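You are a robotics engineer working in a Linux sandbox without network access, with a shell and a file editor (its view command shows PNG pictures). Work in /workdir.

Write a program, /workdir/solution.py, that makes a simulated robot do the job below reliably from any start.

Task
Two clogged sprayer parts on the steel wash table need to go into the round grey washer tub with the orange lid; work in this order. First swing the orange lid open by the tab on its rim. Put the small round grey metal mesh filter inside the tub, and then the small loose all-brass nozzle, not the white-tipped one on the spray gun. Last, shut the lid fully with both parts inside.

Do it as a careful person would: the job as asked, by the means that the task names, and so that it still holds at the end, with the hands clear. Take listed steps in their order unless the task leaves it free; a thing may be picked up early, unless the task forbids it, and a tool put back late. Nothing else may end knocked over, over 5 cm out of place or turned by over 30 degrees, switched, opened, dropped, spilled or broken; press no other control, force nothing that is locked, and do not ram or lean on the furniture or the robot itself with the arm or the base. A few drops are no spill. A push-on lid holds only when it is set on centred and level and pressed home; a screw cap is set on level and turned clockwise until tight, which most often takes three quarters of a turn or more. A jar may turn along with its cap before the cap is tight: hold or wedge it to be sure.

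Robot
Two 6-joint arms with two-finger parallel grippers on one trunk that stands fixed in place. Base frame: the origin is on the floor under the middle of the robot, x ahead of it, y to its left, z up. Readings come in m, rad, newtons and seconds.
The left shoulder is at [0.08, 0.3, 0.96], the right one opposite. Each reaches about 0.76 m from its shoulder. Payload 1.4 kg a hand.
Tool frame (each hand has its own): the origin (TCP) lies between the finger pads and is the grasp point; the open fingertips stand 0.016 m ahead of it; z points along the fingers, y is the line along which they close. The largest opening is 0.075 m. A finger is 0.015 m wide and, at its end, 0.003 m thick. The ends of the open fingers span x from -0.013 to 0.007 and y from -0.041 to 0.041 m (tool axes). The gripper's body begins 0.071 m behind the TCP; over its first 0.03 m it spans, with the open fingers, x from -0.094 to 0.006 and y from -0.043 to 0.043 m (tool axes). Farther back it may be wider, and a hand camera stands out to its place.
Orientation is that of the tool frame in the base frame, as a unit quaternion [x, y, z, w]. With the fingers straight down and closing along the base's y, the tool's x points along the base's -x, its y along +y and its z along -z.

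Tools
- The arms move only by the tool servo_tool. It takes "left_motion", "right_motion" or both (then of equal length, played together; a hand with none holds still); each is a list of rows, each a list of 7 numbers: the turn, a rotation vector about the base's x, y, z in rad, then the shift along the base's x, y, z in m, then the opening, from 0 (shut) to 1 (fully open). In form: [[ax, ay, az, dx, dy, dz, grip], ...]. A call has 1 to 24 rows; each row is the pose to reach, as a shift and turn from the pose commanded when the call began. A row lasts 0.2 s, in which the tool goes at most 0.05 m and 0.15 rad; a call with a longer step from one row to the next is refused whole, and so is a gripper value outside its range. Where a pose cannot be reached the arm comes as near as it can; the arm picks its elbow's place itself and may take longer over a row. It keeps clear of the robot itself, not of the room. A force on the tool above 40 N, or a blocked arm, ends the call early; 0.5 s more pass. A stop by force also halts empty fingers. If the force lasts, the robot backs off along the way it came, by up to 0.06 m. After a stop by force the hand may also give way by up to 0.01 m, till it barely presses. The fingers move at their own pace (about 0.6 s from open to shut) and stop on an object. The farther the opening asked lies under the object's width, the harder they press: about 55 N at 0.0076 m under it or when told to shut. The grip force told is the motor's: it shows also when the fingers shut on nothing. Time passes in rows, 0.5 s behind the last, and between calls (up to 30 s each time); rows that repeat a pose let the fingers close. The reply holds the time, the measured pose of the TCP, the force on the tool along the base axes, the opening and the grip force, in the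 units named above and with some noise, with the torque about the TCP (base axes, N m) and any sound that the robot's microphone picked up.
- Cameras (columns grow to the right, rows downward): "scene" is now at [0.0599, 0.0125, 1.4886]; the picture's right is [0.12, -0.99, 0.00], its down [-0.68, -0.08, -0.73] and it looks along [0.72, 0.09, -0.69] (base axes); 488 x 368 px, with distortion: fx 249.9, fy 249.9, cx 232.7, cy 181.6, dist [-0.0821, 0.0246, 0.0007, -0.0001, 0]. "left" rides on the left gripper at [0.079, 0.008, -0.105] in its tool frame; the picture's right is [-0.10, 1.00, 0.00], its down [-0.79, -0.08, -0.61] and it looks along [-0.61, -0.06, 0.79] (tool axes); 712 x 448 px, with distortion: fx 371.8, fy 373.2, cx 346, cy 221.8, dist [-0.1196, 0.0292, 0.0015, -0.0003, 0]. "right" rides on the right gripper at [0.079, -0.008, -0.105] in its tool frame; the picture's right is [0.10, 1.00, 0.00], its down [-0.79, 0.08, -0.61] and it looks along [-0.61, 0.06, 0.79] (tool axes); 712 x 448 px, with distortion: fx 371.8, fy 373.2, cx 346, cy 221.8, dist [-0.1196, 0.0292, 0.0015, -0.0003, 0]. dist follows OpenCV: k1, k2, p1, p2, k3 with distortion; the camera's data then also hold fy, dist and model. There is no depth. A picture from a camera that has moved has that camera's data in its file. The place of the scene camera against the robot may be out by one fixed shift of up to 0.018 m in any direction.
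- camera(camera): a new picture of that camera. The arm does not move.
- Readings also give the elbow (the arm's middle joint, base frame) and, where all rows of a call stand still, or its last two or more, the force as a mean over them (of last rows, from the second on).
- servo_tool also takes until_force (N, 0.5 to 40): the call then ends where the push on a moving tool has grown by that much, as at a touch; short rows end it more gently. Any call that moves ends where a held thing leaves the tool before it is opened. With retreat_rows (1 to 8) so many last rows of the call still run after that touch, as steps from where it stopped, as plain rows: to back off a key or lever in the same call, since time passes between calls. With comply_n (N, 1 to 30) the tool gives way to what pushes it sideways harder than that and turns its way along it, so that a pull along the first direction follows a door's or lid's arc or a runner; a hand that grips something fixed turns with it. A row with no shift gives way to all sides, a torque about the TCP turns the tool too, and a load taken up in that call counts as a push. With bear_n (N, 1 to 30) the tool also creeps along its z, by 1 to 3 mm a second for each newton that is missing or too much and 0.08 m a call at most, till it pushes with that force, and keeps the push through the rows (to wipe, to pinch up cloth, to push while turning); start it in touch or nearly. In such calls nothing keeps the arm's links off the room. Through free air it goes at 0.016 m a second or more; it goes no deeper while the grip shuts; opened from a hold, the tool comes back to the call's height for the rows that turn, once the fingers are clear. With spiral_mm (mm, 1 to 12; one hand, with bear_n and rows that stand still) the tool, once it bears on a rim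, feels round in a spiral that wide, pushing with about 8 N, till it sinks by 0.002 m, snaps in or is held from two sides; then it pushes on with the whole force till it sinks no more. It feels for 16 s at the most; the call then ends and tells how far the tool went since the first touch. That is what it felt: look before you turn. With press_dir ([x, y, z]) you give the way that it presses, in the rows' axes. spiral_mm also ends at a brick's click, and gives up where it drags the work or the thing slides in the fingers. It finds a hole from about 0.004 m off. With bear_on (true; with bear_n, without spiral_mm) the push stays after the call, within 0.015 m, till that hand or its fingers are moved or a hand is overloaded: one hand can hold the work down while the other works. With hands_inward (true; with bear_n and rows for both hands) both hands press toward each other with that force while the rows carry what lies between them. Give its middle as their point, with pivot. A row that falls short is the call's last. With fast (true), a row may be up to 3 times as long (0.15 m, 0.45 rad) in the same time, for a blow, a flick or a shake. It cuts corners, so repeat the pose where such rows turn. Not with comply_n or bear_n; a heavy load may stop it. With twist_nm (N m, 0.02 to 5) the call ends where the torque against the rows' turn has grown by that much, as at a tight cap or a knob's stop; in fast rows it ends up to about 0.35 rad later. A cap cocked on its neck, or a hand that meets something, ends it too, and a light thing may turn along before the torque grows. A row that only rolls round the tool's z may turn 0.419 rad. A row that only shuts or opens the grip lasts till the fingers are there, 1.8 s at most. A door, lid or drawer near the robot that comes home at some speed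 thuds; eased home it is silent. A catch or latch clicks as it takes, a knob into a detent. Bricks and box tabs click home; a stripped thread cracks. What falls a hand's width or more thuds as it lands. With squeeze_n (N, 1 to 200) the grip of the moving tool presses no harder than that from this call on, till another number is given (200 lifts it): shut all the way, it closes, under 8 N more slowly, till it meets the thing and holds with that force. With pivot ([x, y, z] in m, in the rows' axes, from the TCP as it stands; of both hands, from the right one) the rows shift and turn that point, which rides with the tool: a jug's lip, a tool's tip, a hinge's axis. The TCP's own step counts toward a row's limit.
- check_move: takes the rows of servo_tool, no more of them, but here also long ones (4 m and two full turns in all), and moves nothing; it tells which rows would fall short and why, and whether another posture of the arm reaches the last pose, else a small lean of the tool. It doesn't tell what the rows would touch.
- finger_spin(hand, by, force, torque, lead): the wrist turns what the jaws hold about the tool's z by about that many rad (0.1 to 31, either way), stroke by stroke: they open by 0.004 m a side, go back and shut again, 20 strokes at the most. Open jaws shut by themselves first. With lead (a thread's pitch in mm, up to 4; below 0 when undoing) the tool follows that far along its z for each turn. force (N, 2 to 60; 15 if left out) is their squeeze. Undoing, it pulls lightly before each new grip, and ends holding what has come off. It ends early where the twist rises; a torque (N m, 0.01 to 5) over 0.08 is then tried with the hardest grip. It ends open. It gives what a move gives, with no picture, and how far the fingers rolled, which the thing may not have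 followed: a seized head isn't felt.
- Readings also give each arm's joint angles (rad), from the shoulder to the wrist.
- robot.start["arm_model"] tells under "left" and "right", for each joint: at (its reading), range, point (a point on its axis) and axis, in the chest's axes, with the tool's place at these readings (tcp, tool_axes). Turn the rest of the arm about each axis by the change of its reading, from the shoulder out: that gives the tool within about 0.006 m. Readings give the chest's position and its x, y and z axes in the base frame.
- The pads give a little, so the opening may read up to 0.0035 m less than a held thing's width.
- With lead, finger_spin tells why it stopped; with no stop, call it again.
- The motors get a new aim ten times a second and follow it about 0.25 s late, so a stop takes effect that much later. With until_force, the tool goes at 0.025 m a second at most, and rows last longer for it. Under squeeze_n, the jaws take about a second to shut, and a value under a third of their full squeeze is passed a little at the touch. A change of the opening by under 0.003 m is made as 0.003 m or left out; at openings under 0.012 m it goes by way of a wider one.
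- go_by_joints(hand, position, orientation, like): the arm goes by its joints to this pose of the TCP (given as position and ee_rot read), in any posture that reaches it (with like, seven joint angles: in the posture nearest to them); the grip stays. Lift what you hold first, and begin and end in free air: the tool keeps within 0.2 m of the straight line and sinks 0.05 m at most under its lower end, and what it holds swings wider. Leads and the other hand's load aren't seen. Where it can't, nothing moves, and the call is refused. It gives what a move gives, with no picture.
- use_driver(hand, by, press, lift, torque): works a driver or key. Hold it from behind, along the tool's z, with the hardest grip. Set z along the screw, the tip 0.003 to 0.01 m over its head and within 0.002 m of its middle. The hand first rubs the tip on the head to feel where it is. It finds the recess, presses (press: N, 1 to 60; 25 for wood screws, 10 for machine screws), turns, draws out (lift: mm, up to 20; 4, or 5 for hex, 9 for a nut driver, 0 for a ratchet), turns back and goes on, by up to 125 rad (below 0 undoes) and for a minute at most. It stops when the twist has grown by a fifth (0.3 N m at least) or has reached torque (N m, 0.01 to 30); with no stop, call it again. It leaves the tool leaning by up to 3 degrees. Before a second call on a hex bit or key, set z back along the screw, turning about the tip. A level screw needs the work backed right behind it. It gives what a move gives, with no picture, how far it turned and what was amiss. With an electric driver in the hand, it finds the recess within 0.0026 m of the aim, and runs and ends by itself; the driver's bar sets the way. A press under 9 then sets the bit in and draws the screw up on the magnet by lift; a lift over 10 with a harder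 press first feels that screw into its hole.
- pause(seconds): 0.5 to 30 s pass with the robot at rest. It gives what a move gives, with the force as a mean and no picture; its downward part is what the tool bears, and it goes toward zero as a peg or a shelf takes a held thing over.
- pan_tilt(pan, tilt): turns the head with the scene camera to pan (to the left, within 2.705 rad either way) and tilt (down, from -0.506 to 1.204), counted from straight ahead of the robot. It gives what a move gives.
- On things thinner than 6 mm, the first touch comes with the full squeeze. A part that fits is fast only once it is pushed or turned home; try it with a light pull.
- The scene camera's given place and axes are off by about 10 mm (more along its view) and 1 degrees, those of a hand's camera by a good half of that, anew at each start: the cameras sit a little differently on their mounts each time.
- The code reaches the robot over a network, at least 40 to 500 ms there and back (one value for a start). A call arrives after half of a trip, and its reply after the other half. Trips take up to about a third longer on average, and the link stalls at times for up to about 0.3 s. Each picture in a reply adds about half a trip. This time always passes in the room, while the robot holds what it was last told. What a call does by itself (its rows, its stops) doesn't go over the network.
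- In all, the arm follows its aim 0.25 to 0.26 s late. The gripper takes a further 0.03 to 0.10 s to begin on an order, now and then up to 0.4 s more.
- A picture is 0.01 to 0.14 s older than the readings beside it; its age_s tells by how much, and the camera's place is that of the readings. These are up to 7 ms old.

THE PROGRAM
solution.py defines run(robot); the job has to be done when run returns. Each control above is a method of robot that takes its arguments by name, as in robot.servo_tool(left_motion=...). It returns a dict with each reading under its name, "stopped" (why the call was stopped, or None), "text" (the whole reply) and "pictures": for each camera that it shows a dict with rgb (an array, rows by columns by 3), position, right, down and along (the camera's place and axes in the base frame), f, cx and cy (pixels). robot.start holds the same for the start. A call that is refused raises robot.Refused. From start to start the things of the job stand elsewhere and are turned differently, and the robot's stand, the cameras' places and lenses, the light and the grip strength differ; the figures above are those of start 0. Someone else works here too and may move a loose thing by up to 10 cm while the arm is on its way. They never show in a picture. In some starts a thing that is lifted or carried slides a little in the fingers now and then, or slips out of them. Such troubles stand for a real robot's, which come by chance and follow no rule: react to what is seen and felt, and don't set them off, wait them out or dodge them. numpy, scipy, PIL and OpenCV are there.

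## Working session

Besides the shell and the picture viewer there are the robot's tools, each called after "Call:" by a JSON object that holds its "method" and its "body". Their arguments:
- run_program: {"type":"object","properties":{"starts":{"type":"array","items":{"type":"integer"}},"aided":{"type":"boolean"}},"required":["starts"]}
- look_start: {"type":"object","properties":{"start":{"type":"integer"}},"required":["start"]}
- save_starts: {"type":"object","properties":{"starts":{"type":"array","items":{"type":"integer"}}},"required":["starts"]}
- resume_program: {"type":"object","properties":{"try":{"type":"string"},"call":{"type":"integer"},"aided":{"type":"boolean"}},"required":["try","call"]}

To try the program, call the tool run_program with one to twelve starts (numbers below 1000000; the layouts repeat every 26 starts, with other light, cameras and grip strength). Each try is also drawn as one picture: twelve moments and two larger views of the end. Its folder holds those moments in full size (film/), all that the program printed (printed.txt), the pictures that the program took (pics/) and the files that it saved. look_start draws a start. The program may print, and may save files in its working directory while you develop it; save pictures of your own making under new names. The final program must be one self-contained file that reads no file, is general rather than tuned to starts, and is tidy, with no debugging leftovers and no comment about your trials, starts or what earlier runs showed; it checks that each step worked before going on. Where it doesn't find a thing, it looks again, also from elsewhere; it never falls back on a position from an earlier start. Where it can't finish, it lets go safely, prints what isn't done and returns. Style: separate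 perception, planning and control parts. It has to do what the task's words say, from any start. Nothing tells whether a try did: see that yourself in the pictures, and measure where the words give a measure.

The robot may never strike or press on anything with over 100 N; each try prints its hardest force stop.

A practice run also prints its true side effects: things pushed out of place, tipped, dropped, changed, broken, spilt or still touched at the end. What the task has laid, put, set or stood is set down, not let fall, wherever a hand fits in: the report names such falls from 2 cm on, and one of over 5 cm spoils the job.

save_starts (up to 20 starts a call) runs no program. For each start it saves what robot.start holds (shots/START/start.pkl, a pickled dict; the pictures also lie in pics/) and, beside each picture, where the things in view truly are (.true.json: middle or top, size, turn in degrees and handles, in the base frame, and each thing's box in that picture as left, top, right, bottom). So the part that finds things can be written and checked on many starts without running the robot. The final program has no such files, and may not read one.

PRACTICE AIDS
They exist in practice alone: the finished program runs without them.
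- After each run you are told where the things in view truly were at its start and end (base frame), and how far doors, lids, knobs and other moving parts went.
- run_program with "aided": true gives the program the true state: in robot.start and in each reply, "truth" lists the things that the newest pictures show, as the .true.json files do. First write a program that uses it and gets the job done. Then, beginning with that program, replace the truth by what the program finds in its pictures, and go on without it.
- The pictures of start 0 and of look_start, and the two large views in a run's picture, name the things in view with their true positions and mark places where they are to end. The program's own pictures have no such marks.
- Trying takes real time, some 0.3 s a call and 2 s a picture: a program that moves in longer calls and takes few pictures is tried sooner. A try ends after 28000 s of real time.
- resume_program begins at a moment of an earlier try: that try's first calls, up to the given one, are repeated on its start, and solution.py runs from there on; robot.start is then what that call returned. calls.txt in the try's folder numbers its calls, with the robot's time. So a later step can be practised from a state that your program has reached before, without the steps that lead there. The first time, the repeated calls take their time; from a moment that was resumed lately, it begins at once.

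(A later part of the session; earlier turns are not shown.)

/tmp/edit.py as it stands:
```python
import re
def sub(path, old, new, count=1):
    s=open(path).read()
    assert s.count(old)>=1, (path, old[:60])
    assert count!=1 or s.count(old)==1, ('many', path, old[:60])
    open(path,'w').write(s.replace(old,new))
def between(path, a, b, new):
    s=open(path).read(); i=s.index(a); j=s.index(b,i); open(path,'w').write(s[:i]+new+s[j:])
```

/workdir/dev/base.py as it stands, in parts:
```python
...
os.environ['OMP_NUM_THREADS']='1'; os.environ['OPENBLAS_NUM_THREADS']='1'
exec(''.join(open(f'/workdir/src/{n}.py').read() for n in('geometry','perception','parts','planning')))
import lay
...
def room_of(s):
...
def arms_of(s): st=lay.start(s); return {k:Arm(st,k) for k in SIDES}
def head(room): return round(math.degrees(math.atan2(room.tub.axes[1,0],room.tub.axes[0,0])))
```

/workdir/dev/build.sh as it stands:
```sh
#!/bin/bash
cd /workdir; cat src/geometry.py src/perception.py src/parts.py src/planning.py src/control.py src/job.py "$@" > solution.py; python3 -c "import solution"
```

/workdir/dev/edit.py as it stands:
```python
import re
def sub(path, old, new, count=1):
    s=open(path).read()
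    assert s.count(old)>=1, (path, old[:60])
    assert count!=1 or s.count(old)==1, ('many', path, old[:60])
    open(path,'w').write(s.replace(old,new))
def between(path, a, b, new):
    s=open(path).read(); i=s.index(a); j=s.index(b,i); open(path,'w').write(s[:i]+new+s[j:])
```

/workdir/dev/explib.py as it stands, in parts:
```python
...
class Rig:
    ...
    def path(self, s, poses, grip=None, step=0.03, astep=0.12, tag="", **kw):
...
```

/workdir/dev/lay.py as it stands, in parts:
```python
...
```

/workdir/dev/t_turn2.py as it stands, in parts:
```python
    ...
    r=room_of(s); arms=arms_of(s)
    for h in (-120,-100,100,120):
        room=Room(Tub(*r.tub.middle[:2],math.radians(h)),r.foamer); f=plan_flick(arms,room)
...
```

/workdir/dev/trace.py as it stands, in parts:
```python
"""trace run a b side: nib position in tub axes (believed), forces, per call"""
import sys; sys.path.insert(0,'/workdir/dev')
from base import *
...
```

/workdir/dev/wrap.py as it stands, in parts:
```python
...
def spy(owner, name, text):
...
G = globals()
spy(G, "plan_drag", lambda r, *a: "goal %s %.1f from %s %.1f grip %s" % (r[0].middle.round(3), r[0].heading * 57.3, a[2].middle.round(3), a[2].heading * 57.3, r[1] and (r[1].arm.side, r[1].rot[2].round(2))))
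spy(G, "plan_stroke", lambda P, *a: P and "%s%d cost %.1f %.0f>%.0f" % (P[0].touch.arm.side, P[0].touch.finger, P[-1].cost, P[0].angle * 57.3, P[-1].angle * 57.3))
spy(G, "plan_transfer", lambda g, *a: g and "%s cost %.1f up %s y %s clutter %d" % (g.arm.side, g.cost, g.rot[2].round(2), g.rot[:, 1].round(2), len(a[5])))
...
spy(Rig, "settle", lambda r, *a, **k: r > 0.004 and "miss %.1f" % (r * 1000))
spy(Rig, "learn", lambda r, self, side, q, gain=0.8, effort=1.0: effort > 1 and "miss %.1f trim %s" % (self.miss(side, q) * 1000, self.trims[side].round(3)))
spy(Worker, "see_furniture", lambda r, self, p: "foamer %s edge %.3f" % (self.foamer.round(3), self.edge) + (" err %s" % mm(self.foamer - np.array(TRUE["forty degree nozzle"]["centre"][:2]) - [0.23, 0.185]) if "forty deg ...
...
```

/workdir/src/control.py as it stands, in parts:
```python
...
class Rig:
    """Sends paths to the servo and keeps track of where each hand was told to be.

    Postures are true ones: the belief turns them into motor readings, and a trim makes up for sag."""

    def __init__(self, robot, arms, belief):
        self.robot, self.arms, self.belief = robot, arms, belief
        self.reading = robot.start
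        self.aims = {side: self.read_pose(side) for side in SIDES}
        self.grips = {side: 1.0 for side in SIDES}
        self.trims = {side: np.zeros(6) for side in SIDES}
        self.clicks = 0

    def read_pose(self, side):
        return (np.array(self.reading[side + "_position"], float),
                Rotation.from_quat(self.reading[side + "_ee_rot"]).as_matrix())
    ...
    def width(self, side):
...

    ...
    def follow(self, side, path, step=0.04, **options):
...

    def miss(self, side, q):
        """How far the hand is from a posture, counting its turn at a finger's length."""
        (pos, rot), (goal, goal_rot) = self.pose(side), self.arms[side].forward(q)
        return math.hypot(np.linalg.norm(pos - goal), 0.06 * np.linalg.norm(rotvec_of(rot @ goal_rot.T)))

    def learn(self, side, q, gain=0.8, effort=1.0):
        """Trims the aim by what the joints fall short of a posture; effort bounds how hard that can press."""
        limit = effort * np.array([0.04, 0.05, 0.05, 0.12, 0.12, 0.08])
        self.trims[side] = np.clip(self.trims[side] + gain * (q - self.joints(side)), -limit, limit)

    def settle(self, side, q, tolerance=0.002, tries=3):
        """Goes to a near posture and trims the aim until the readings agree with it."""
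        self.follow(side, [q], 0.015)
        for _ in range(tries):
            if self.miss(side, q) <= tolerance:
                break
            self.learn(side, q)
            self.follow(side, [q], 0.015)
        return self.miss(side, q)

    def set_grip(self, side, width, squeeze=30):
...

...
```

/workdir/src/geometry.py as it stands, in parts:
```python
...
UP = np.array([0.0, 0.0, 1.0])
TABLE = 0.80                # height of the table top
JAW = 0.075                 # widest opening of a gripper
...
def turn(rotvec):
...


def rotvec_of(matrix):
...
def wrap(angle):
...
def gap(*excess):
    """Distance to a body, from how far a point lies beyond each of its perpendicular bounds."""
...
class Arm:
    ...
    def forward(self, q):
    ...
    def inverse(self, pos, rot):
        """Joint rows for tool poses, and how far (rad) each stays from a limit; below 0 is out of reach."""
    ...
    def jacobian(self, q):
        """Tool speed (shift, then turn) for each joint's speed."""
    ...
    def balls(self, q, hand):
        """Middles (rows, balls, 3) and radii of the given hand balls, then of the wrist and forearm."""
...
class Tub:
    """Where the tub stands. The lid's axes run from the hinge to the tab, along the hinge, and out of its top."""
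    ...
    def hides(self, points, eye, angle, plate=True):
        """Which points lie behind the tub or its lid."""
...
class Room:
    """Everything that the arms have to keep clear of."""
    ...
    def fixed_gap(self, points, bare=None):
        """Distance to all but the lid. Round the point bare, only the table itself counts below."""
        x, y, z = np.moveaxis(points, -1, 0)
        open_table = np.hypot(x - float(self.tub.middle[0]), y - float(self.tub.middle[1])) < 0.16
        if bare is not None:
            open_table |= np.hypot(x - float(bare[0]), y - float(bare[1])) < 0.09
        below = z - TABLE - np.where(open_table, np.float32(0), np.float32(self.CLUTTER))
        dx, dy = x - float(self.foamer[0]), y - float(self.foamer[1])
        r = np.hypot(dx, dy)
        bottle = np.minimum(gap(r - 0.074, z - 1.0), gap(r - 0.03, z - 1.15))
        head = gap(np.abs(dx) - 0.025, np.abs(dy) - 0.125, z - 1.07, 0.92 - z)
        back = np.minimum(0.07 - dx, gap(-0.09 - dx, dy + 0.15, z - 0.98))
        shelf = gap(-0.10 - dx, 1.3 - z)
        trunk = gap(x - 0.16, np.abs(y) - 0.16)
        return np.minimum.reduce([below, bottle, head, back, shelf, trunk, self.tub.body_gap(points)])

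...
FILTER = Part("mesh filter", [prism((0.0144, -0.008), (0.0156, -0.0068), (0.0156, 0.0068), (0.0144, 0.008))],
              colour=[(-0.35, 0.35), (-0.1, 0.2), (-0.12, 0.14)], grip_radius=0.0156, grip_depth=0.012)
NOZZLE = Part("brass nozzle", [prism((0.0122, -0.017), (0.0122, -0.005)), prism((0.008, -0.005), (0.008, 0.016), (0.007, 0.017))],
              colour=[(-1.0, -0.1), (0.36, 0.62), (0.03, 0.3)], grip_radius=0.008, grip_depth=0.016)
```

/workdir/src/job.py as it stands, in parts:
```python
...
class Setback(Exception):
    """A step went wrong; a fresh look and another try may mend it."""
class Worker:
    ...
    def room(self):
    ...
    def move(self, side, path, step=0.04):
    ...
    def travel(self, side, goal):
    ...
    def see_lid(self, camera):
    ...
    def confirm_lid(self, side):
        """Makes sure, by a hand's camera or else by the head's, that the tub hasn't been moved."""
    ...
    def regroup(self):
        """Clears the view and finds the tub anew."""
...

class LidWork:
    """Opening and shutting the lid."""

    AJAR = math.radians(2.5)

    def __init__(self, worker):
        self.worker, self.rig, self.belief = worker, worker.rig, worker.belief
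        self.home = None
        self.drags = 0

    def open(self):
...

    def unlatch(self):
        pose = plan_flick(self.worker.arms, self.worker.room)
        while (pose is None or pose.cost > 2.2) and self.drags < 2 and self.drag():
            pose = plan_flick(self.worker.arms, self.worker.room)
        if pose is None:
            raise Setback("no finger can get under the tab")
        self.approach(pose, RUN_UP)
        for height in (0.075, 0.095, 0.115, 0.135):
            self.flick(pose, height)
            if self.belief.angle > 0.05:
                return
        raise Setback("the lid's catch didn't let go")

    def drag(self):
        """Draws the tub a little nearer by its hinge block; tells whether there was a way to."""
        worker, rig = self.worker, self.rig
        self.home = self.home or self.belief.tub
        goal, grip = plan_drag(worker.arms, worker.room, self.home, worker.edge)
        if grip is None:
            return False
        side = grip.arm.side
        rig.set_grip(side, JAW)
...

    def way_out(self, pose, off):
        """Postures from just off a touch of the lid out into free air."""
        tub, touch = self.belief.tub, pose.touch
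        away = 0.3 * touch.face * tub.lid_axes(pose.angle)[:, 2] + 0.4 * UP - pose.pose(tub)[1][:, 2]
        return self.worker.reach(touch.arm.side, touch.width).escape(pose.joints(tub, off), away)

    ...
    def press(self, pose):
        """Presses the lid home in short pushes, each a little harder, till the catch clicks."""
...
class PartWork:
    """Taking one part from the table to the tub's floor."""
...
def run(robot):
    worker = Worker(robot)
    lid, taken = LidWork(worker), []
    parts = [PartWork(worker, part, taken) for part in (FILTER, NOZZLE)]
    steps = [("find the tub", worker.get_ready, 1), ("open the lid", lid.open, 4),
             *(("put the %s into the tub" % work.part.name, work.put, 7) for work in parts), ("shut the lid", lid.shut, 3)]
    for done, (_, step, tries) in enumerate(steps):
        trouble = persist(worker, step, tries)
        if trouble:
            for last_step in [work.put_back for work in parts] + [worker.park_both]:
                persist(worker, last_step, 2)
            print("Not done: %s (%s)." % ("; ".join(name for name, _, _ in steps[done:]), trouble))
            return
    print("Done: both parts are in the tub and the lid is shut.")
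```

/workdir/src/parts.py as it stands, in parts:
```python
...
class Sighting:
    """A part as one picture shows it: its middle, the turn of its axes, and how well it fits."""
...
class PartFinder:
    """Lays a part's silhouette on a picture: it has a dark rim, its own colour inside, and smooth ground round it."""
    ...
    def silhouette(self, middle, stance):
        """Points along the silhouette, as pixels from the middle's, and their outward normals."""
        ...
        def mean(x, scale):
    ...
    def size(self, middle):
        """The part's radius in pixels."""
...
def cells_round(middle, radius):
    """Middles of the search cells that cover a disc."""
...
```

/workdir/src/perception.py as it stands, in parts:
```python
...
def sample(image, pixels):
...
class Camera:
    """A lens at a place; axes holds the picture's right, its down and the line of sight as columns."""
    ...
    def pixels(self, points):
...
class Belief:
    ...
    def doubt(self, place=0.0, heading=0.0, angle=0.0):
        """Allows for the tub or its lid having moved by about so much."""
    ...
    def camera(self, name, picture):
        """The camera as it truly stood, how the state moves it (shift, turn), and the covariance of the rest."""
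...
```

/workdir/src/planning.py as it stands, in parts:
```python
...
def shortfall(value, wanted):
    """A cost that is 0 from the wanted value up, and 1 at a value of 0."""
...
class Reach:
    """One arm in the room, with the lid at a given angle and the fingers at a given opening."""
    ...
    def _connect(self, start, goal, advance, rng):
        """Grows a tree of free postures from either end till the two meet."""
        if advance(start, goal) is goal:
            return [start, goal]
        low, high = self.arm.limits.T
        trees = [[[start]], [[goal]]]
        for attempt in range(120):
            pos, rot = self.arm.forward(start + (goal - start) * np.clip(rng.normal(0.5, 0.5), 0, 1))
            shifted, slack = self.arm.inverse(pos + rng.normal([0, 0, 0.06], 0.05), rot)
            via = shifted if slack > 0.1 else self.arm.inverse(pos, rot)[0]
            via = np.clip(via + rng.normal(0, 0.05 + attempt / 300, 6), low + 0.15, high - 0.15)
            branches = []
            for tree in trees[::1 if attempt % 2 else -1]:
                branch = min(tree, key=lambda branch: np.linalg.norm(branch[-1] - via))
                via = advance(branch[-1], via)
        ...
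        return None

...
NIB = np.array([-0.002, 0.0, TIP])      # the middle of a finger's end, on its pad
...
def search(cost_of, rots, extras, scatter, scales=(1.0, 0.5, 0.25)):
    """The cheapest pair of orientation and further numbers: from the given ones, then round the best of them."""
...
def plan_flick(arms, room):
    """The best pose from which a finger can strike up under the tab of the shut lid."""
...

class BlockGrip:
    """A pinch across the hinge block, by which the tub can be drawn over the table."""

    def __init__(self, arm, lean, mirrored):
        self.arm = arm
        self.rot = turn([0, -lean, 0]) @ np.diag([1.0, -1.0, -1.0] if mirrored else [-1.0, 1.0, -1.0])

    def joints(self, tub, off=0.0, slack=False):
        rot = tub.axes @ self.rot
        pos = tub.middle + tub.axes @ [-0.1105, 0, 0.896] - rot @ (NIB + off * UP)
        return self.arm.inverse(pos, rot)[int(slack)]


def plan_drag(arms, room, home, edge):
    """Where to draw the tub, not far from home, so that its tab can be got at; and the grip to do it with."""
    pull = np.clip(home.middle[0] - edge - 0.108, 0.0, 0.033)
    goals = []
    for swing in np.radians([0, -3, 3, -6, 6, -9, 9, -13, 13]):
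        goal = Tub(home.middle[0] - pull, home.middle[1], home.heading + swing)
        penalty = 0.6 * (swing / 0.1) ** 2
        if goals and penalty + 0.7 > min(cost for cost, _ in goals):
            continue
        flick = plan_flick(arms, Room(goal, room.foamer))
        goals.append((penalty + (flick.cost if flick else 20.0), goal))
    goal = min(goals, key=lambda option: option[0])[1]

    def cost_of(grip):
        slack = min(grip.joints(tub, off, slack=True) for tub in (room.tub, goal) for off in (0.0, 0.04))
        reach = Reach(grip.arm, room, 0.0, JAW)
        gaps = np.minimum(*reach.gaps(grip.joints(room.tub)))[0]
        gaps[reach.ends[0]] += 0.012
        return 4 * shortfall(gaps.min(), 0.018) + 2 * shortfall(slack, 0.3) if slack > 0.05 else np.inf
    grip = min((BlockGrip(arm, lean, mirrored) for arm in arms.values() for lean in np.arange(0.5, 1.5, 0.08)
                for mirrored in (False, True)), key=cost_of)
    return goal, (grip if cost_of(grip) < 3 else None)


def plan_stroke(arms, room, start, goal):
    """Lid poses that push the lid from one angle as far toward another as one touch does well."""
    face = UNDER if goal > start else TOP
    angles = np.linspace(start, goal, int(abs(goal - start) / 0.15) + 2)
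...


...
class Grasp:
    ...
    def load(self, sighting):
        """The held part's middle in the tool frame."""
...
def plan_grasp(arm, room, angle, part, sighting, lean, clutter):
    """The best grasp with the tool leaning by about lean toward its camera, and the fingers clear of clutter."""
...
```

View /workdir/pics/m.png

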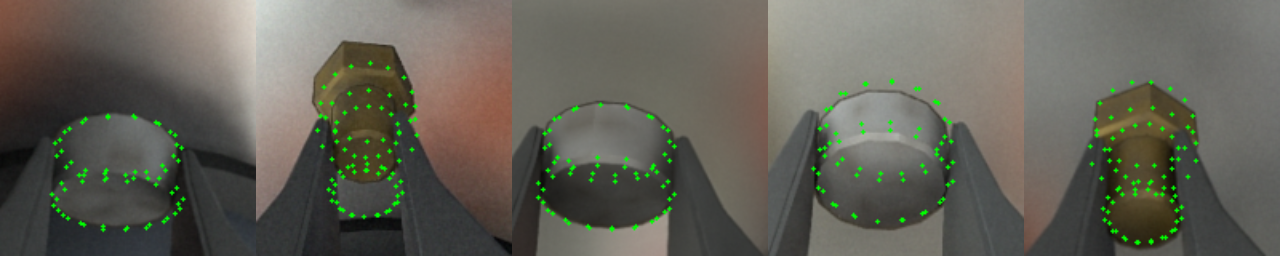

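```bash
cd /workdir; cat > /tmp/e2.py <<'E'
import sys; sys.path.insert(0,'/workdir/dev')
from edit import *
G,P,PA,PL,C,J=['/workdir/src/%s.py'%n for n in('geometry','perception','parts','planning','control','job')]
between(PL,'class BlockGrip:','def plan_stroke','''class BlockGrip:
    """A pinch across the hinge block, by which the tub can be turned on the table."""

    STAND_OFF = 0.05

    def __init__(self, arm, lean, mirrored):
        self.arm = arm
        self.rot = turn([0, -lean, 0]) @ np.diag([1.0, -1.0, -1.0] if mirrored else [-1.0, 1.0, -1.0])

    def solve(self, tub, off=0.0):
        rot = tub.axes @ self.rot
        return self.arm.inverse(tub.middle + tub.axes @ [-0.1105, 0, 0.896] - rot @ (NIB + off * UP), rot)

    def joints(self, tub, off=0.0):
        return self.solve(tub, off)[0]

    def cost(self, room):
        """How awkward the pinch is with the tub where the room has it."""
        rows, slacks = zip(*(self.solve(room.tub, off) for off in (0.0, self.STAND_OFF)))
        if min(slacks) < 0.1:
            return np.inf
        reach = Reach(self.arm, room, 0.0, JAW)
        gaps = np.minimum(*reach.gaps(np.array(rows)))
        gaps[:, reach.ends[0]] += 0.012
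        return 4 * shortfall(gaps.min(), 0.018) + 2 * shortfall(min(slacks), 0.35) if gaps.min() > 0.005 else np.inf


def plan_turn(arms, room, goal):
    """The pinch that takes the tub well on toward a goal, and the tub's places on the way; or None."""
    ends = [np.r_[tub.middle[:2], tub.heading] for tub in (room.tub, goal)]
    tubs = [Tub(*row) for row in np.linspace(*ends, int(abs(goal.heading - room.tub.heading) / 0.14) + 3)]
    best = (np.inf, None)
    for arm, lean, mirrored in itertools.product(arms.values(), np.arange(0.4, 1.35, 0.1), (False, True)):
        grip, worst = BlockGrip(arm, lean, mirrored), 0.0
        for k, tub in enumerate(tubs):
            worst = max(worst, grip.cost(Room(tub, room.foamer)))
            if worst > best[0] or worst == np.inf:
                break
            left = len(tubs) - 1 - k
            total = worst + 0.3 * left + (left > 0)
            if k >= 2 and total < best[0]:
                best = (total, (grip, tubs[:k + 1]))
    return best[1]


''')
between(C,'    def learn(','    def settle(','''    def error(self, side, q):
        """The shift and the turn that take the hand to a posture, the turn counted at a finger's length."""
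        (pos, rot), (goal, goal_rot) = self.pose(side), self.arms[side].forward(q)
        return np.r_[goal - pos, rotvec_of(goal_rot @ rot.T)] * self.WEIGHTS

    def miss(self, side, q):
        return float(np.linalg.norm(self.error(side, q)))

    def learn(self, side, q, gain=0.8, effort=1.0):
        """Trims the aim by what the hand falls short of a posture; effort bounds how hard that can press.

        The step is damped, as a stretched arm can't make up for an error along its length."""
        speed = self.arms[side].jacobian(self.joints(side)) * self.WEIGHTS[:, None]
        step = np.linalg.solve(speed.T @ speed + 0.015 ** 2 * np.eye(6), speed.T @ self.error(side, q))
        limit = effort * np.array([0.04, 0.05, 0.05, 0.12, 0.12, 0.08])
        self.trims[side] = np.clip(self.trims[side] + gain * step, -limit, limit)

''')
between(C,'    def miss(self, side, q):\n        """How far','    def error(','')
sub(C,'''makes up for sag."""

''','''makes up for sag."""

    WEIGHTS = np.array([1.0, 1.0, 1.0, 0.06, 0.06, 0.06])

''')
between(J,'    def unlatch(self):','        if pose is None:\n            raise Setback("no finger can get under','''    def unlatch(self):
        pose = plan_flick(self.worker.arms, self.worker.room)
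''')
between(J,'    def drag(self):','    def way_out','')
sub(J,'''        self.home = None
        self.drags = 0
''','')
sub(J,'class LidWork:','''class TubWork:
    """Turning the tub where its tab points away from the robot, out of good reach, and turning it back."""

    def __init__(self, worker):
        self.worker, self.rig, self.belief = worker, worker.rig, worker.belief
        self.home = None            # where the tub stood, once it has been touched

    def present(self):
        tub = self.belief.tub
        if self.home is None and abs(wrap(tub.heading)) > math.radians(60):
            return
        self.home = home = self.home or tub
        sideways = math.radians(112 if home.middle[1] < 0.015 else -112)
        self.bring(Tub(*home.middle[:2], home.heading - wrap(home.heading) + sideways), 0.03, 0.2)

    def restore(self):
        if self.home:
            self.bring(self.home, 0.02, 0.17)

    def bring(self, goal, distance, angle):
        """Turns the tub, stroke by stroke, till it is within a distance and an angle of a goal."""
        for _ in range(5):
            tub = self.belief.tub
            if np.linalg.norm(tub.middle - goal.middle) < distance and abs(wrap(tub.heading - goal.heading)) < angle:
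                return
            self.stroke(Tub(*goal.middle[:2], tub.heading + wrap(goal.heading - tub.heading)))
        raise Setback("the tub didn't follow the hand")

    def stroke(self, goal):
        worker, rig = self.worker, self.rig
        plan = plan_turn(worker.arms, worker.room, goal)
        if plan is None:
            raise Setback("the tub's hinge block is out of reach")
        grip, tubs = plan
        side = grip.arm.side
        rig.set_grip(side, JAW)
        worker.travel(side, grip.joints(tubs[0], grip.STAND_OFF))
        worker.confirm_lid(side)
        start = self.belief.tub
        for off in (grip.STAND_OFF, 0.02, 0.0):
            rig.settle(side, grip.joints(start, off))
        unloaded, tub = rig.trims[side].copy(), start
        rig.set_grip(side, 0.0, squeeze=200)
        for place in tubs[1:] + 3 * tubs[-1:]:
            q = grip.joints(place)
            if rig.width(side) < 0.05 or rig.miss(side, q) < 0.004 or not rig.follow(side, [q], 0.012):
                break
            tub = place
            rig.learn(side, q, 0.7, effort=2.5)
        rig.trims[side] = unloaded
        rig.follow(side, [rig.joints(side)], 0.015)
        rig.set_grip(side, JAW)
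        self.belief.mean[:3] = np.r_[tub.middle[:2], tub.heading]
        self.belief.doubt(place=0.015, heading=0.12)
        pos, rot = rig.pose(side)
        worker.move(side, [grip.arm.inverse(pos - grip.STAND_OFF * rot[:, 2], rot)[0]], 0.015)
        worker.see_lid("scene")
        worker.regroup()


class LidWork:''')
between(J,'    lid, taken = LidWork','    for done,','''    tub, lid, taken = TubWork(worker), LidWork(worker), []
    parts = [PartWork(worker, part, taken) for part in (FILTER, NOZZLE)]
    steps = [("find the tub", worker.get_ready, 1), ("get at the tab", tub.present, 3), ("open the lid", lid.open, 3),
             *(("put the %s into the tub" % work.part.name, work.put, 7) for work in parts),
             ("shut the lid", lid.shut, 3), ("leave the tub as it stood", tub.restore, 3)]
''')
sub(PL,'range(120)','range(200)')
E
python3 /tmp/e2.py; python3 - <<'E'
import sys; sys.path.insert(0,'/workdir/dev')
from edit import *
between('/workdir/dev/wrap.py','spy(G, "plan_drag"','spy(G, "plan_stroke"','''spy(G, "plan_turn", lambda r, *a: r and "%s up %s %.0f>%.0f" % (r[0].arm.side, r[0].rot[2].round(2), r[1][0].heading * 57.3, r[1][-1].heading * 57.3))
''')
sub('/workdir/dev/wrap.py','"miss %.1f trim %s" % (self.miss(side, q) * 1000, self.trims[side].round(3))','self.miss(side, q) > 0.012 and "miss %.1f trim %s" % (self.miss(side, q) * 1000, self.trims[side].round(3))')
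E
cd dev; cat > t_turn.py <<'E'
from base import *
for s in map(int,sys.argv[1:]):
  r=room_of(s); arms=arms_of(s); home=r.tub
  for h in(112,-112):
    tub=home; out=[]; t=time.time()
    for goal in (Tub(*home.middle[:2],math.radians(h)),home):
        for _ in range(5):
            if abs(tub.heading-goal.heading)<0.17: break
            p=plan_turn(arms,Room(tub,r.foamer),goal)
            if not p: out.append('NONE'); break
            g,tubs=p; tub=tubs[-1]; out.append('%s%+.1f c%.1f>%.0f'%(g.arm.side[0],g.rot[2,0],max(g.cost(Room(x,r.foamer)) for x in tubs),tub.heading*57.3))
    print(s,head(r),round(home.middle[1],3),' | '.join(out),'%.0fs'%(time.time()-t))
E
python3 t_turn.py 1 2 4 8 12 19
```

```text
1 15 0.067 NONE 0s
1 15 0.067 NONE 0s
2 -3 0.054 NONE 0s
2 -3 0.054 l-0.4 c1.0>-83 | NONE | l-0.4 c1.0>-3 0s
4 1 -0.078 r-0.6 c0.7>82 | NONE | r-0.6 c0.7>1 0s
4 1 -0.078 r-0.4 c0.8>-13 | NONE | r-0.4 c0.8>1 0s
8 -1 0.161 l-0.4 c0.9>41 | NONE | l-0.4 c0.9>-1 0s
8 -1 0.161 l-0.6 c0.1>-75 | l+0.4 c1.1>-87 | NONE | l+0.4 c1.1>-66 | l-0.6 c0.1>-1 0s
12 0 -0.021 r-0.4 c1.3>75 | r-0.8 c0.1>87 | NONE | r-0.8 c0.1>22 | r-0.4 c1.3>0 0s
12 0 -0.021 NONE 0s
19 -1 0.038 l-0.4 c0.9>13 | r-0.4 c0.9>56 | r-0.9 c0.2>87 | NONE | r-0.9 c0.2>28 | r-0.4 c1.1>5 0s
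19 -1 0.038 l-0.5 c0.4>-68 | l-0.8 c0.0>-80 | NONE | l-0.6 c1.3>-1 0s
```

```bash
cd /workdir/dev; cat > /tmp/a.py <<'E'
import sys; sys.path.insert(0,'/workdir/dev')
from base import *
def show(s,h,side,mir,leans):
    r=room_of(s); arms=arms_of(s); tub=Tub(*r.tub.middle[:2],math.radians(h)); room=Room(tub,r.foamer); arm=arms[side]
    for lean in leans:
        g=BlockGrip(arm,lean,mir); q,sl=g.solve(tub); R=Reach(arm,room,0.,JAW); G=np.minimum(*R.gaps(q))[0]; G[R.ends[0]]+=0.012; k=G.argmin()
        print(s,h,side,mir,lean,'slack %.2f %.2f'%(sl,g.solve(tub,.05)[1]),q.round(2),'gap %.0f'%(G.min()*1000),R.hand[k].round(3) if k<len(R.hand) else k)
show(4,85,'right',True,(0.1,0.3,0.5,0.7)); show(4,85,'right',False,(0.1,0.3,0.5,0.7,1.0)); show(1,15,'left',False,(0.2,0.4,0.6,0.9)); show(1,15,'right',False,(0.4,0.6,0.9,1.2))
E
python3 /tmp/a.py
```

```text
4 85 right True 0.1 slack 0.22 -0.01 [0.11 0.79 1.01 1.32 1.47 1.77] gap 11 [0.004 0.04  0.    0.003]
4 85 right True 0.3 slack 0.32 0.12 [0.04 0.76 1.13 1.21 1.27 1.7 ] gap 13 [0.005 0.04  0.008 0.002]
4 85 right True 0.5 slack 0.40 0.21 [-0.03  0.76  1.21  1.13  1.07  1.64] gap 15 [ 0.005 -0.04   0.008  0.002]
4 85 right True 0.7 slack 0.46 0.25 [-0.08  0.79  1.27  1.07  0.87  1.58] gap 16 [ 0.002 -0.039  0.014  0.002]
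4 85 right False 0.1 slack 0.08 -0.25 [ 0.28  0.94  0.7   1.46  1.48 -1.2 ] gap 9 [-0.012  0.041 -0.01   0.004]
4 85 right False 0.3 slack 0.22 -0.01 [ 0.21  0.83  0.91  1.31  1.28 -1.26] gap 9 [-0.014  0.04   0.     0.003]
4 85 right False 0.5 slack 0.33 0.12 [ 0.13  0.77  1.05  1.21  1.08 -1.32] gap 12 [-0.014 -0.04   0.     0.003]
4 85 right False 0.7 slack 0.41 0.19 [ 0.06  0.74  1.15  1.13  0.88 -1.38] gap 15 [-0.011 -0.04   0.008  0.002]
4 85 right False 1.0 slack 0.46 0.20 [-0.04  0.75  1.25  1.06  0.57 -1.48] gap 17 [-0.007  0.039  0.014  0.002]
1 15 left False 0.2 slack 0.38 0.19 [0.63 0.67 1.19 1.16 1.73 0.88] gap 9 [-0.014  0.04   0.     0.003]
1 15 left False 0.4 slack 0.54 0.41 [0.69 0.54 1.41 0.95 1.89 0.92] gap 7 96
1 15 left False 0.6 slack 0.63 0.60 [0.77 0.44 1.6  0.76 2.08 0.94] gap -2 97
1 15 left False 0.9 slack 0.74 0.70 [0.88 0.36 1.85 0.44 2.36 0.93] gap -24 97
1 15 right False 0.4 slack 0.43 0.40 [0.79 0.68 1.19 0.92 1.77 0.5 ] gap -4 96
1 15 right False 0.6 slack 0.59 0.59 [0.84 0.51 1.52 0.59 1.88 0.49] gap -16 96
1 15 right False 0.9 slack 0.78 0.81 [0.9  0.36 1.91 0.08 2.06 0.43] gap -28 97
1 15 right False 1.2 slack 0.85 0.74 [ 0.96  0.36  2.2  -0.52  2.22  0.3 ] gap -36 97
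```

```bash
cd /workdir; cat > /tmp/e3.py <<'E'
import sys; sys.path.insert(0,'/workdir/dev')
from edit import *
G,P,PA,PL,C,J=['/workdir/src/%s.py'%n for n in('geometry','perception','parts','planning','control','job')]
sub(G,'trunk = gap(x - 0.16, np.abs(y) - 0.16)','trunk = np.minimum(gap(x - 0.16, np.abs(y) - 0.16, z - 0.97), gap(x - 0.1, np.abs(y) - 0.1))')
sub(PL,'STAND_OFF = 0.05','STAND_OFF = 0.04')
sub(PL,'if min(slacks) < 0.1:','if min(slacks) < 0.06:')
E
python3 /tmp/e3.py; cd dev; python3 t_turn.py 1 2 4 8 12 19; sed -i 's/for h in (-120,-100,100,120)/for h in (-85,85)/' t_turn2.py; python3 t_turn2.py 1 4 12 > /tmp/o1 & python3 t_turn2.py 2 8 19; wait; cat /tmp/o1
```

```text
1 15 0.067 r-0.8 c0.0>91 | NONE | r-0.8 c0.0>15 0s
1 15 0.067 l-0.8 c0.0>-82 | NONE | l-0.8 c0.0>15 0s
2 -3 0.054 r-0.8 c0.0>90 | NONE | r-0.8 c0.0>-3 0s
2 -3 0.054 l-0.8 c0.0>-83 | l+0.6 c1.2>-95 | NONE | l+0.6 c1.2>-73 | l-0.8 c0.0>-3 0s
4 1 -0.078 r-0.8 c0.0>82 | NONE | r-0.8 c0.0>1 0s
4 1 -0.078 l-0.8 c0.0>-91 | NONE | l-0.8 c0.0>1 0s
8 -1 0.161 r-0.6 c1.0>91 | r-0.9 c0.5>101 | NONE | r-0.9 c0.7>21 | l-0.7 c0.1>-1 0s
8 -1 0.161 l-0.7 c0.1>-75 | l+0.5 c0.8>-87 | NONE | l-0.6 c1.2>-1 0s
12 0 -0.021 r-0.8 c0.0>82 | NONE | r-0.8 c0.0>0 0s
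12 0 -0.021 l-0.9 c0.1>-91 | NONE | l-0.9 c0.1>0 0s
19 -1 0.038 r-0.8 c0.0>84 | NONE | r-0.8 c0.0>-1 0s
19 -1 0.038 l-0.8 c0.0>-82 | NONE | l-0.8 c0.0>-1 0s
2 -85 flick 0.2 r g0.1 d0.4 fall 11 cl 15/ 33 | l g4.5 d0.9 fall  4 cl 12/ 31
2 85 flick 0.3 l g2.5 d0.3 fall  6 cl 13/ 33 | l g0.2 d0.3 fall  0 cl 16/ 25
8 -85 flick 0.1 r g0.1 d1.3 fall 15 cl 12/ 35 | l g5.1 d0.7 fall  2 cl 15/ 28
8 85 flick 0.4 l g2.3 d0.3 fall  9 cl 16/ 37 | l g0.1 d0.1 fall  1 cl 15/ 27
19 -85 flick 0.2 r g0.0 d1.4 fall 14 cl 11/ 33 | l g0.1 d2.1 fall  5 cl  9/ 23
19 85 flick 0.2 r g0.3 d4.8 fall 20 cl  5/ 21 | l g0.0 d0.4 fall  4 cl 15/ 36
1 -85 flick 0.2 r g0.1 d0.5 fall 10 cl 14/ 32 | l g0.1 d0.6 fall  3 cl 11/ 24
1 85 flick 0.3 r g4.7 d3.7 fall 24 cl  7/ 19 | l g0.0 d0.3 fall  2 cl 17/ 41
4 -85 flick 0.3 r g0.0 d0.4 fall  7 cl 16/ 36 | l g0.0 d2.5 fall 21 cl 10/ 19
4 85 flick 0.2 r g0.1 d0.8 fall 12 cl 12/ 30 | l g0.0 d0.6 fall  5 cl 15/ 37
12 -85 flick 0.2 r g0.1 d0.3 fall  8 cl 14/ 32 | l g0.1 d2.7 fall  8 cl  8/ 23
12 85 flick 0.2 r g0.2 d2.6 fall 16 cl 10/ 20 | l g0.0 d0.5 fall  1 cl 15/ 42
```

```bash
cd /workdir/dev; cat > /tmp/a.py <<'E'
import sys; sys.path.insert(0,'/workdir/dev')
from base import *
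def show(s,h,side,part,xy):
    r=room_of(s); arms=arms_of(s); room=Room(Tub(*r.tub.middle[:2],math.radians(h)),r.foamer); arm=arms[side]; S=Sighting(np.r_[xy,TABLE+part.height/2],np.eye(3),1,None)
    for lean in (0.45,-0.35,0.1):
        g=plan_grasp(arm,room,1.57,part,S,lean,np.zeros((0,3)))
        if not g: print(None); continue
        R=Reach(arm,room,1.57,g.width,bare=S.middle)
        out=[]
        for l in(0,g.HOVER):
            q=g.joints(S,l); P,O=R.gaps(q); O[0,R.ends[0]]+=0.015; G=np.minimum(P,O)[0]; k=G.argmin(); m,rr=arm.balls(q,R.hand)
            out.append('gap %.0f %s ball %d at %s'%(G.min()*1000,'plate' if P[0,k]<O[0,k] else 'other',k,m[0,k].round(2)))
        print(s,h,lean,'cost %.1f'%g.cost,'z',g.rot[:,2].round(2),'x',g.rot[:,0].round(2),q.round(2),*out)
show(2,-85,'left',NOZZLE,[0.45,0.21]); show(8,-85,'left',NOZZLE,[0.52,0.34]); show(1,85,'right',FILTER,[0.44,-0.12]); show(11,80,'right',FILTER,[0.41,-0.17])
E
python3 /tmp/a.py
```

```text
2 -85 0.45 cost 4.3 z [ 0.15 -0.57 -0.81] x [-0.2   0.78 -0.59] [-0.    0.36  1.75  0.85  0.96 -1.27] gap 4 plate ball 25 at [0.49 0.19 0.92] gap 13 plate ball 60 at [0.41 0.2  0.99]
2 -85 -0.35 cost 14.6 z [ 0.15 -0.57 -0.81] x [-0.2   0.78 -0.59] [-0.    0.36  1.75  0.85  0.96 -1.27] gap 4 plate ball 25 at [0.49 0.19 0.92] gap 13 plate ball 60 at [0.41 0.2  0.99]
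2 -85 0.1 cost 7.1 z [ 0.15 -0.57 -0.81] x [-0.2   0.78 -0.59] [-0.    0.36  1.75  0.85  0.96 -1.27] gap 4 plate ball 25 at [0.49 0.19 0.92] gap 13 plate ball 60 at [0.41 0.2  0.99]
8 -85 0.45 cost 5.1 z [ 0.33 -0.56 -0.76] x [-0.39  0.66 -0.64] [-0.32  0.59  1.43  0.94  0.89 -1.29] gap 3 other ball 95 at [0.45 0.47 0.86] gap 10 other ball 73 at [0.54 0.37 1.01]
8 -85 -0.35 cost 15.7 z [ 0.22 -0.55 -0.81] x [-0.31  0.75 -0.59] [-0.29  0.69  1.25  1.13  0.94 -1.45] gap 2 plate ball 60 at [0.49 0.3  0.92] gap 2 other ball 73 at [0.55 0.36 1.01]
8 -85 0.1 cost 8.2 z [ 0.22 -0.55 -0.81] x [-0.31  0.75 -0.59] [-0.29  0.69  1.25  1.13  0.94 -1.45] gap 2 plate ball 60 at [0.49 0.3  0.92] gap 2 other ball 73 at [0.55 0.36 1.01]
1 85 0.45 cost 7.1 z [ 0.  0. -1.] x [-0.94  0.33  0.  ] [0.38 0.74 1.16 1.24 1.57 0.72] gap 7 other ball 102 at [ 0.48 -0.13  1.06] gap 2 other ball 91 at [ 0.44 -0.12  1.01]
1 85 -0.35 cost 5.7 z [-0.07  0.01 -1.  ] x [-0.98  0.2   0.07] [0.37 0.85 0.99 1.36 1.53 0.57] gap 5 plate ball 104 at [ 0.56 -0.1   0.98] gap 3 other ball 92 at [ 0.43 -0.12  1.01]
1 85 0.1 cost 5.0 z [ 0.  0. -1.] x [-0.94  0.33  0.  ] [0.38 0.74 1.16 1.24 1.57 0.72] gap 7 other ball 102 at [ 0.48 -0.13  1.06] gap 2 other ball 91 at [ 0.44 -0.12  1.01]
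11 80 0.45 cost 1.9 z [ 0.43  0.32 -0.85] x [-0.68 -0.5  -0.53] [ 0.28  0.05  2.21  0.35  1.38 -0.31] gap 9 other ball 95 at [ 0.3  -0.26  0.87] gap 36 other ball 70 at [ 0.43 -0.2   0.99]
11 80 -0.35 cost 3.3 z [ 0.02 -0.14 -0.99] x [ 0.12 -0.98  0.14] [ 0.53  0.54  1.53  1.13  1.7  -1.16] gap 6 other ball 25 at [ 0.36 -0.09  0.86] gap 8 other ball 104 at [ 0.47 -0.06  1.04]
11 80 0.1 cost 3.5 z [ 0.02 -0.14 -0.99] x [ 0.12 -0.98  0.14] [ 0.53  0.54  1.53  1.13  1.7  -1.16] gap 6 other ball 25 at [ 0.36 -0.09  0.86] gap 8 other ball 104 at [ 0.47 -0.06  1.04]
```

```bash
cd /workdir; cat > /tmp/e4.py <<'E'
import sys; sys.path.insert(0,'/workdir/dev')
from edit import *
G,P,PA,PL,C,J=['/workdir/src/%s.py'%n for n in('geometry','perception','parts','planning','control','job')]
sub(J,'math.radians(112 if home.middle[1] < 0.015 else -112)','math.radians(92 if home.middle[1] < 0.015 else -92)')
sub(J,'sideways), 0.03, 0.2)','sideways), 0.03, 0.35)')
sub(J,'self.bring(self.home, 0.02, 0.17)','self.bring(self.home, 0.02, 0.15)')
sub(G,'colour=[(-1.0, -0.1), (0.36, 0.62), (0.03, 0.3)]','colour=[(-1.0, 0.3), (0.36, 0.62), (0.03, 0.3)]')
E
python3 /tmp/e4.py; dev/build.sh dev/wrap.py
cat > dev/t_looks.py <<'E'
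"""re-runs the part search on logged pictures: true-positive and best false-positive scores, and colours"""
from base import *
import glob
def entries(pat):
    for f in sorted(glob.glob(f'/workdir/runs/{pat}/log.pkl')):
        n=0
        for e in pickle.load(open(f,'rb')):
            n=e.get('n',n)
            if e['name']=='part': e['at']='%s:%d'%(f.split('/')[-2],n); yield e
def colours(F,s):
    rim,nr=F.silhouette(s.middle,s.stance); c=F.camera.pixels(s.middle); reach=max(1.3,.08*F.size(s.middle))
    g=lambda p: np.array([np.median(sample(cv2.GaussianBlur(F.layers[...,k],(0,0),1),p)) for k in range(3)])
    a,b=g(c+0.4*rim),g(c+rim+2.2*reach*nr); return np.r_[a[0]-b[0],a[1:],b[1:]].round(2)
if __name__=='__main__':
  for e in entries(sys.argv[1]):
    part=FILTER if 'filter' in e['part'] else NOZZLE
    if e['cam']=='scene' or (len(sys.argv)>2 and part.name[0]!=sys.argv[2]): continue
    F=PartFinder(Camera(e['picture'],e['place'],e['axes']),part,e['blockers'],e['floor']); tub=Tub(*e['belief'][:3]); ang=e['belief'][3]
    cells=cells_round(e['middle'],0.25 if e['floor']==TABLE else 0.075)
    if e['floor']==TABLE: cells=cells[np.hypot(*(cells-tub.middle[:2]).T)>0.1]
    out=[]
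    for st in (part.stances[:1],part.stances[1:]):
        r=F.search(cells,st,lambda p,eye:tub.hides(p,eye,ang)); t=np.array(e['true']['centre']) if e['true'] else np.zeros(3)
        tp=[s for s in r if np.linalg.norm(s.middle-t)<0.025]; fp=[s for s in r if s not in tp]
        out.append(('T %.2f %s'%(tp[0].score,colours(F,tp[0]) if len(st)==1 else '') if tp else 'T -')+(' F %.2f %s'%(fp[0].score,fp[0].middle[:2].round(2) if fp[0].score>0.35 else '') if fp else ''))
    print(e['at'],part.name[0],'tub' if e['floor']>TABLE else '',*out,flush=True)
E
cd dev; python3 t_looks.py '01[34]_start[0-7]' b > /tmp/o1 & python3 t_looks.py '01[34]_*' m; wait; cat /tmp/o1 | awk 'NR<14 || NR>28'
```

```text
013_start3:86 m  T - F 0.27  T - F 0.37 [ 0.65 -0.53]
013_start3:92 m tub T - F 0.25  T - F 0.27 
013_start3:96 m  T 0.58 [0.17 0.1  0.04 0.11 0.03] F 0.26  T - F 0.59 [ 0.35 -0.25]
013_start3:99 m  T 0.62 [0.25 0.1  0.04 0.13 0.1 ] F 0.35 [ 0.36 -0.27] T 0.49  F 0.44 [ 0.4  -0.06]
013_start3:104 m  T 0.67 [0.24 0.09 0.03 0.2  0.18] F 0.37 [ 0.34 -0.09] T 0.55  F 0.32 
013_start3:125 m tub T 0.70 [0.68 0.11 0.05 0.   0.  ] F 0.25  T 0.63 
013_start3:137 m  T - F 0.29  T - F 0.37 [ 0.65 -0.53]
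013_start3:143 m tub T 0.66 [ 0.59  0.1   0.03 -0.04 -0.03] F 0.21  T 0.70 
013_start6:66 m  T 0.84 [0.04 0.12 0.03 0.11 0.02] F 0.25  T - F 0.55 [ 0.25 -0.3 ]
013_start6:69 m  T 0.79 [0.11 0.11 0.03 0.12 0.02] F 0.27  T 0.25  F 0.30 
013_start6:74 m  T 0.83 [0.12 0.11 0.03 0.12 0.02] F 0.28  T 0.40  F 0.34 
013_start6:92 m tub T 0.70 [0.9  0.11 0.03 0.1  0.13] F 0.29  T 0.76 
014_start0:62 m  T 0.72 [0.19 0.04 0.   0.06 0.01] F 0.33  T - F 0.60 [ 0.42 -0.28]
014_start0:65 m  T 0.73 [ 0.34  0.03 -0.01  0.03 -0.01] F 0.31  T 0.62  F 0.29 
014_start0:71 m  T 0.78 [ 0.34  0.03 -0.01  0.04  0.02] F 0.41 [ 0.38 -0.11] T 0.49  F 0.45 [ 0.36 -0.11]
014_start0:90 m tub T - F 0.21  T - F 0.24 
014_start0:93 m tub T 0.74 [ 0.73  0.06  0.03 -0.04 -0.02] F 0.20  T 0.52 
014_start10:70 m  T 0.81 [ 0.04  0.05  0.01  0.05 -0.  ] F 0.21  T - F 0.60 [ 0.26 -0.38]
014_start10:73 m  T 0.81 [0.18 0.04 0.01 0.06 0.  ] F 0.25  T 0.52  F 0.26 
014_start10:79 m  T 0.80 [0.21 0.05 0.02 0.07 0.01] F 0.32  T 0.59  F 0.31 
014_start10:102 m tub T 0.62 [ 0.59  0.05  0.01 -0.08 -0.04] F 0.29  T 0.58 
014_start7:60 m  T 0.81 [0.01 0.07 0.02 0.07 0.01] F 0.22  T - F 0.57 [ 0.35 -0.26]
014_start7:63 m  T 0.76 [0.05 0.07 0.02 0.08 0.01] F 0.23  T 0.66  F 0.18 
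014_start7:68 m  T 0.78 [-0.22  0.06  0.01  0.08  0.  ] F 0.30  T 0.50  F 0.28 
014_start7:87 m tub T 0.25 [ 0.02 -0.07 -0.04 -0.06 -0.03] F 0.22  T - F 0.24 
014_start7:90 m tub T 0.53 [0.56 0.09 0.04 0.04 0.1 ] F 0.25  T 0.58 
013_start3:148 b  T 0.68 [-0.44  0.51  0.15  0.09  0.01] F 0.00  T 0.27 
013_start3:151 b  T 0.66 [-0.28  0.49  0.15  0.13  0.06] F 0.00  T 0.39 
013_start3:156 b  T 0.67 [-0.45  0.54  0.15  0.08  0.01] F 0.00  T 0.48 
013_start3:162 b  T 0.68 [-0.21  0.53  0.15  0.1   0.02] F 0.00  T 0.30 
013_start3:165 b  T 0.70 [-0.21  0.51  0.15  0.12  0.03] F 0.00  T 0.39 
013_start3:170 b  T 0.66 [-0.1   0.5   0.14  0.12  0.03] F 0.00  T 0.40 
013_start3:190 b tub T - F 0.47 [ 0.56 -0.04] T 0.59 
013_start6:98 b  T 0.69 [-0.18  0.55  0.16  0.1   0.01] F 0.05  T 0.33 
013_start6:101 b  T 0.70 [-0.36  0.55  0.15  0.03 -0.  ] F 0.18  T 0.62 
013_start6:108 b  T 0.72 [-0.33  0.52  0.14 -0.05 -0.02] F 0.03  T 0.48 
013_start6:128 b tub T 0.71 [-0.06  0.56  0.16  0.01 -0.01] F -0.12  T 0.57 
014_start0:98 b  T 0.70 [-0.42  0.43  0.13  0.03 -0.01] F 0.04  T 0.25 
014_start0:101 b  T 0.61 [-0.44  0.45  0.12  0.08  0.04] F 0.00  T 0.30 
014_start7:154 b  T 0.71 [0.03 0.55 0.19 0.13 0.09] F 0.03  T 0.40 
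014_start7:159 b  T 0.66 [0.04 0.55 0.19 0.16 0.11] F 0.01  T 0.43 
014_start7:165 b  T 0.70 [-0.24  0.55  0.19  0.11  0.06] F 0.14  T 0.31 
014_start7:168 b  T 0.68 [-0.13  0.55  0.19  0.14  0.1 ] F 0.02  T 0.41 
014_start7:173 b  T 0.64 [-0.09  0.53  0.18  0.17  0.12] F 0.00  T 0.39 
014_start7:179 b  T 0.71 [-0.24  0.56  0.19  0.11  0.06] F 0.20  T 0.35 
014_start7:182 b  T 0.71 [0.02 0.54 0.19 0.13 0.08] F 0.00  T 0.37 
014_start7:187 b  T 0.67 [0.02 0.54 0.18 0.16 0.11] F 0.00  T 0.43 
```

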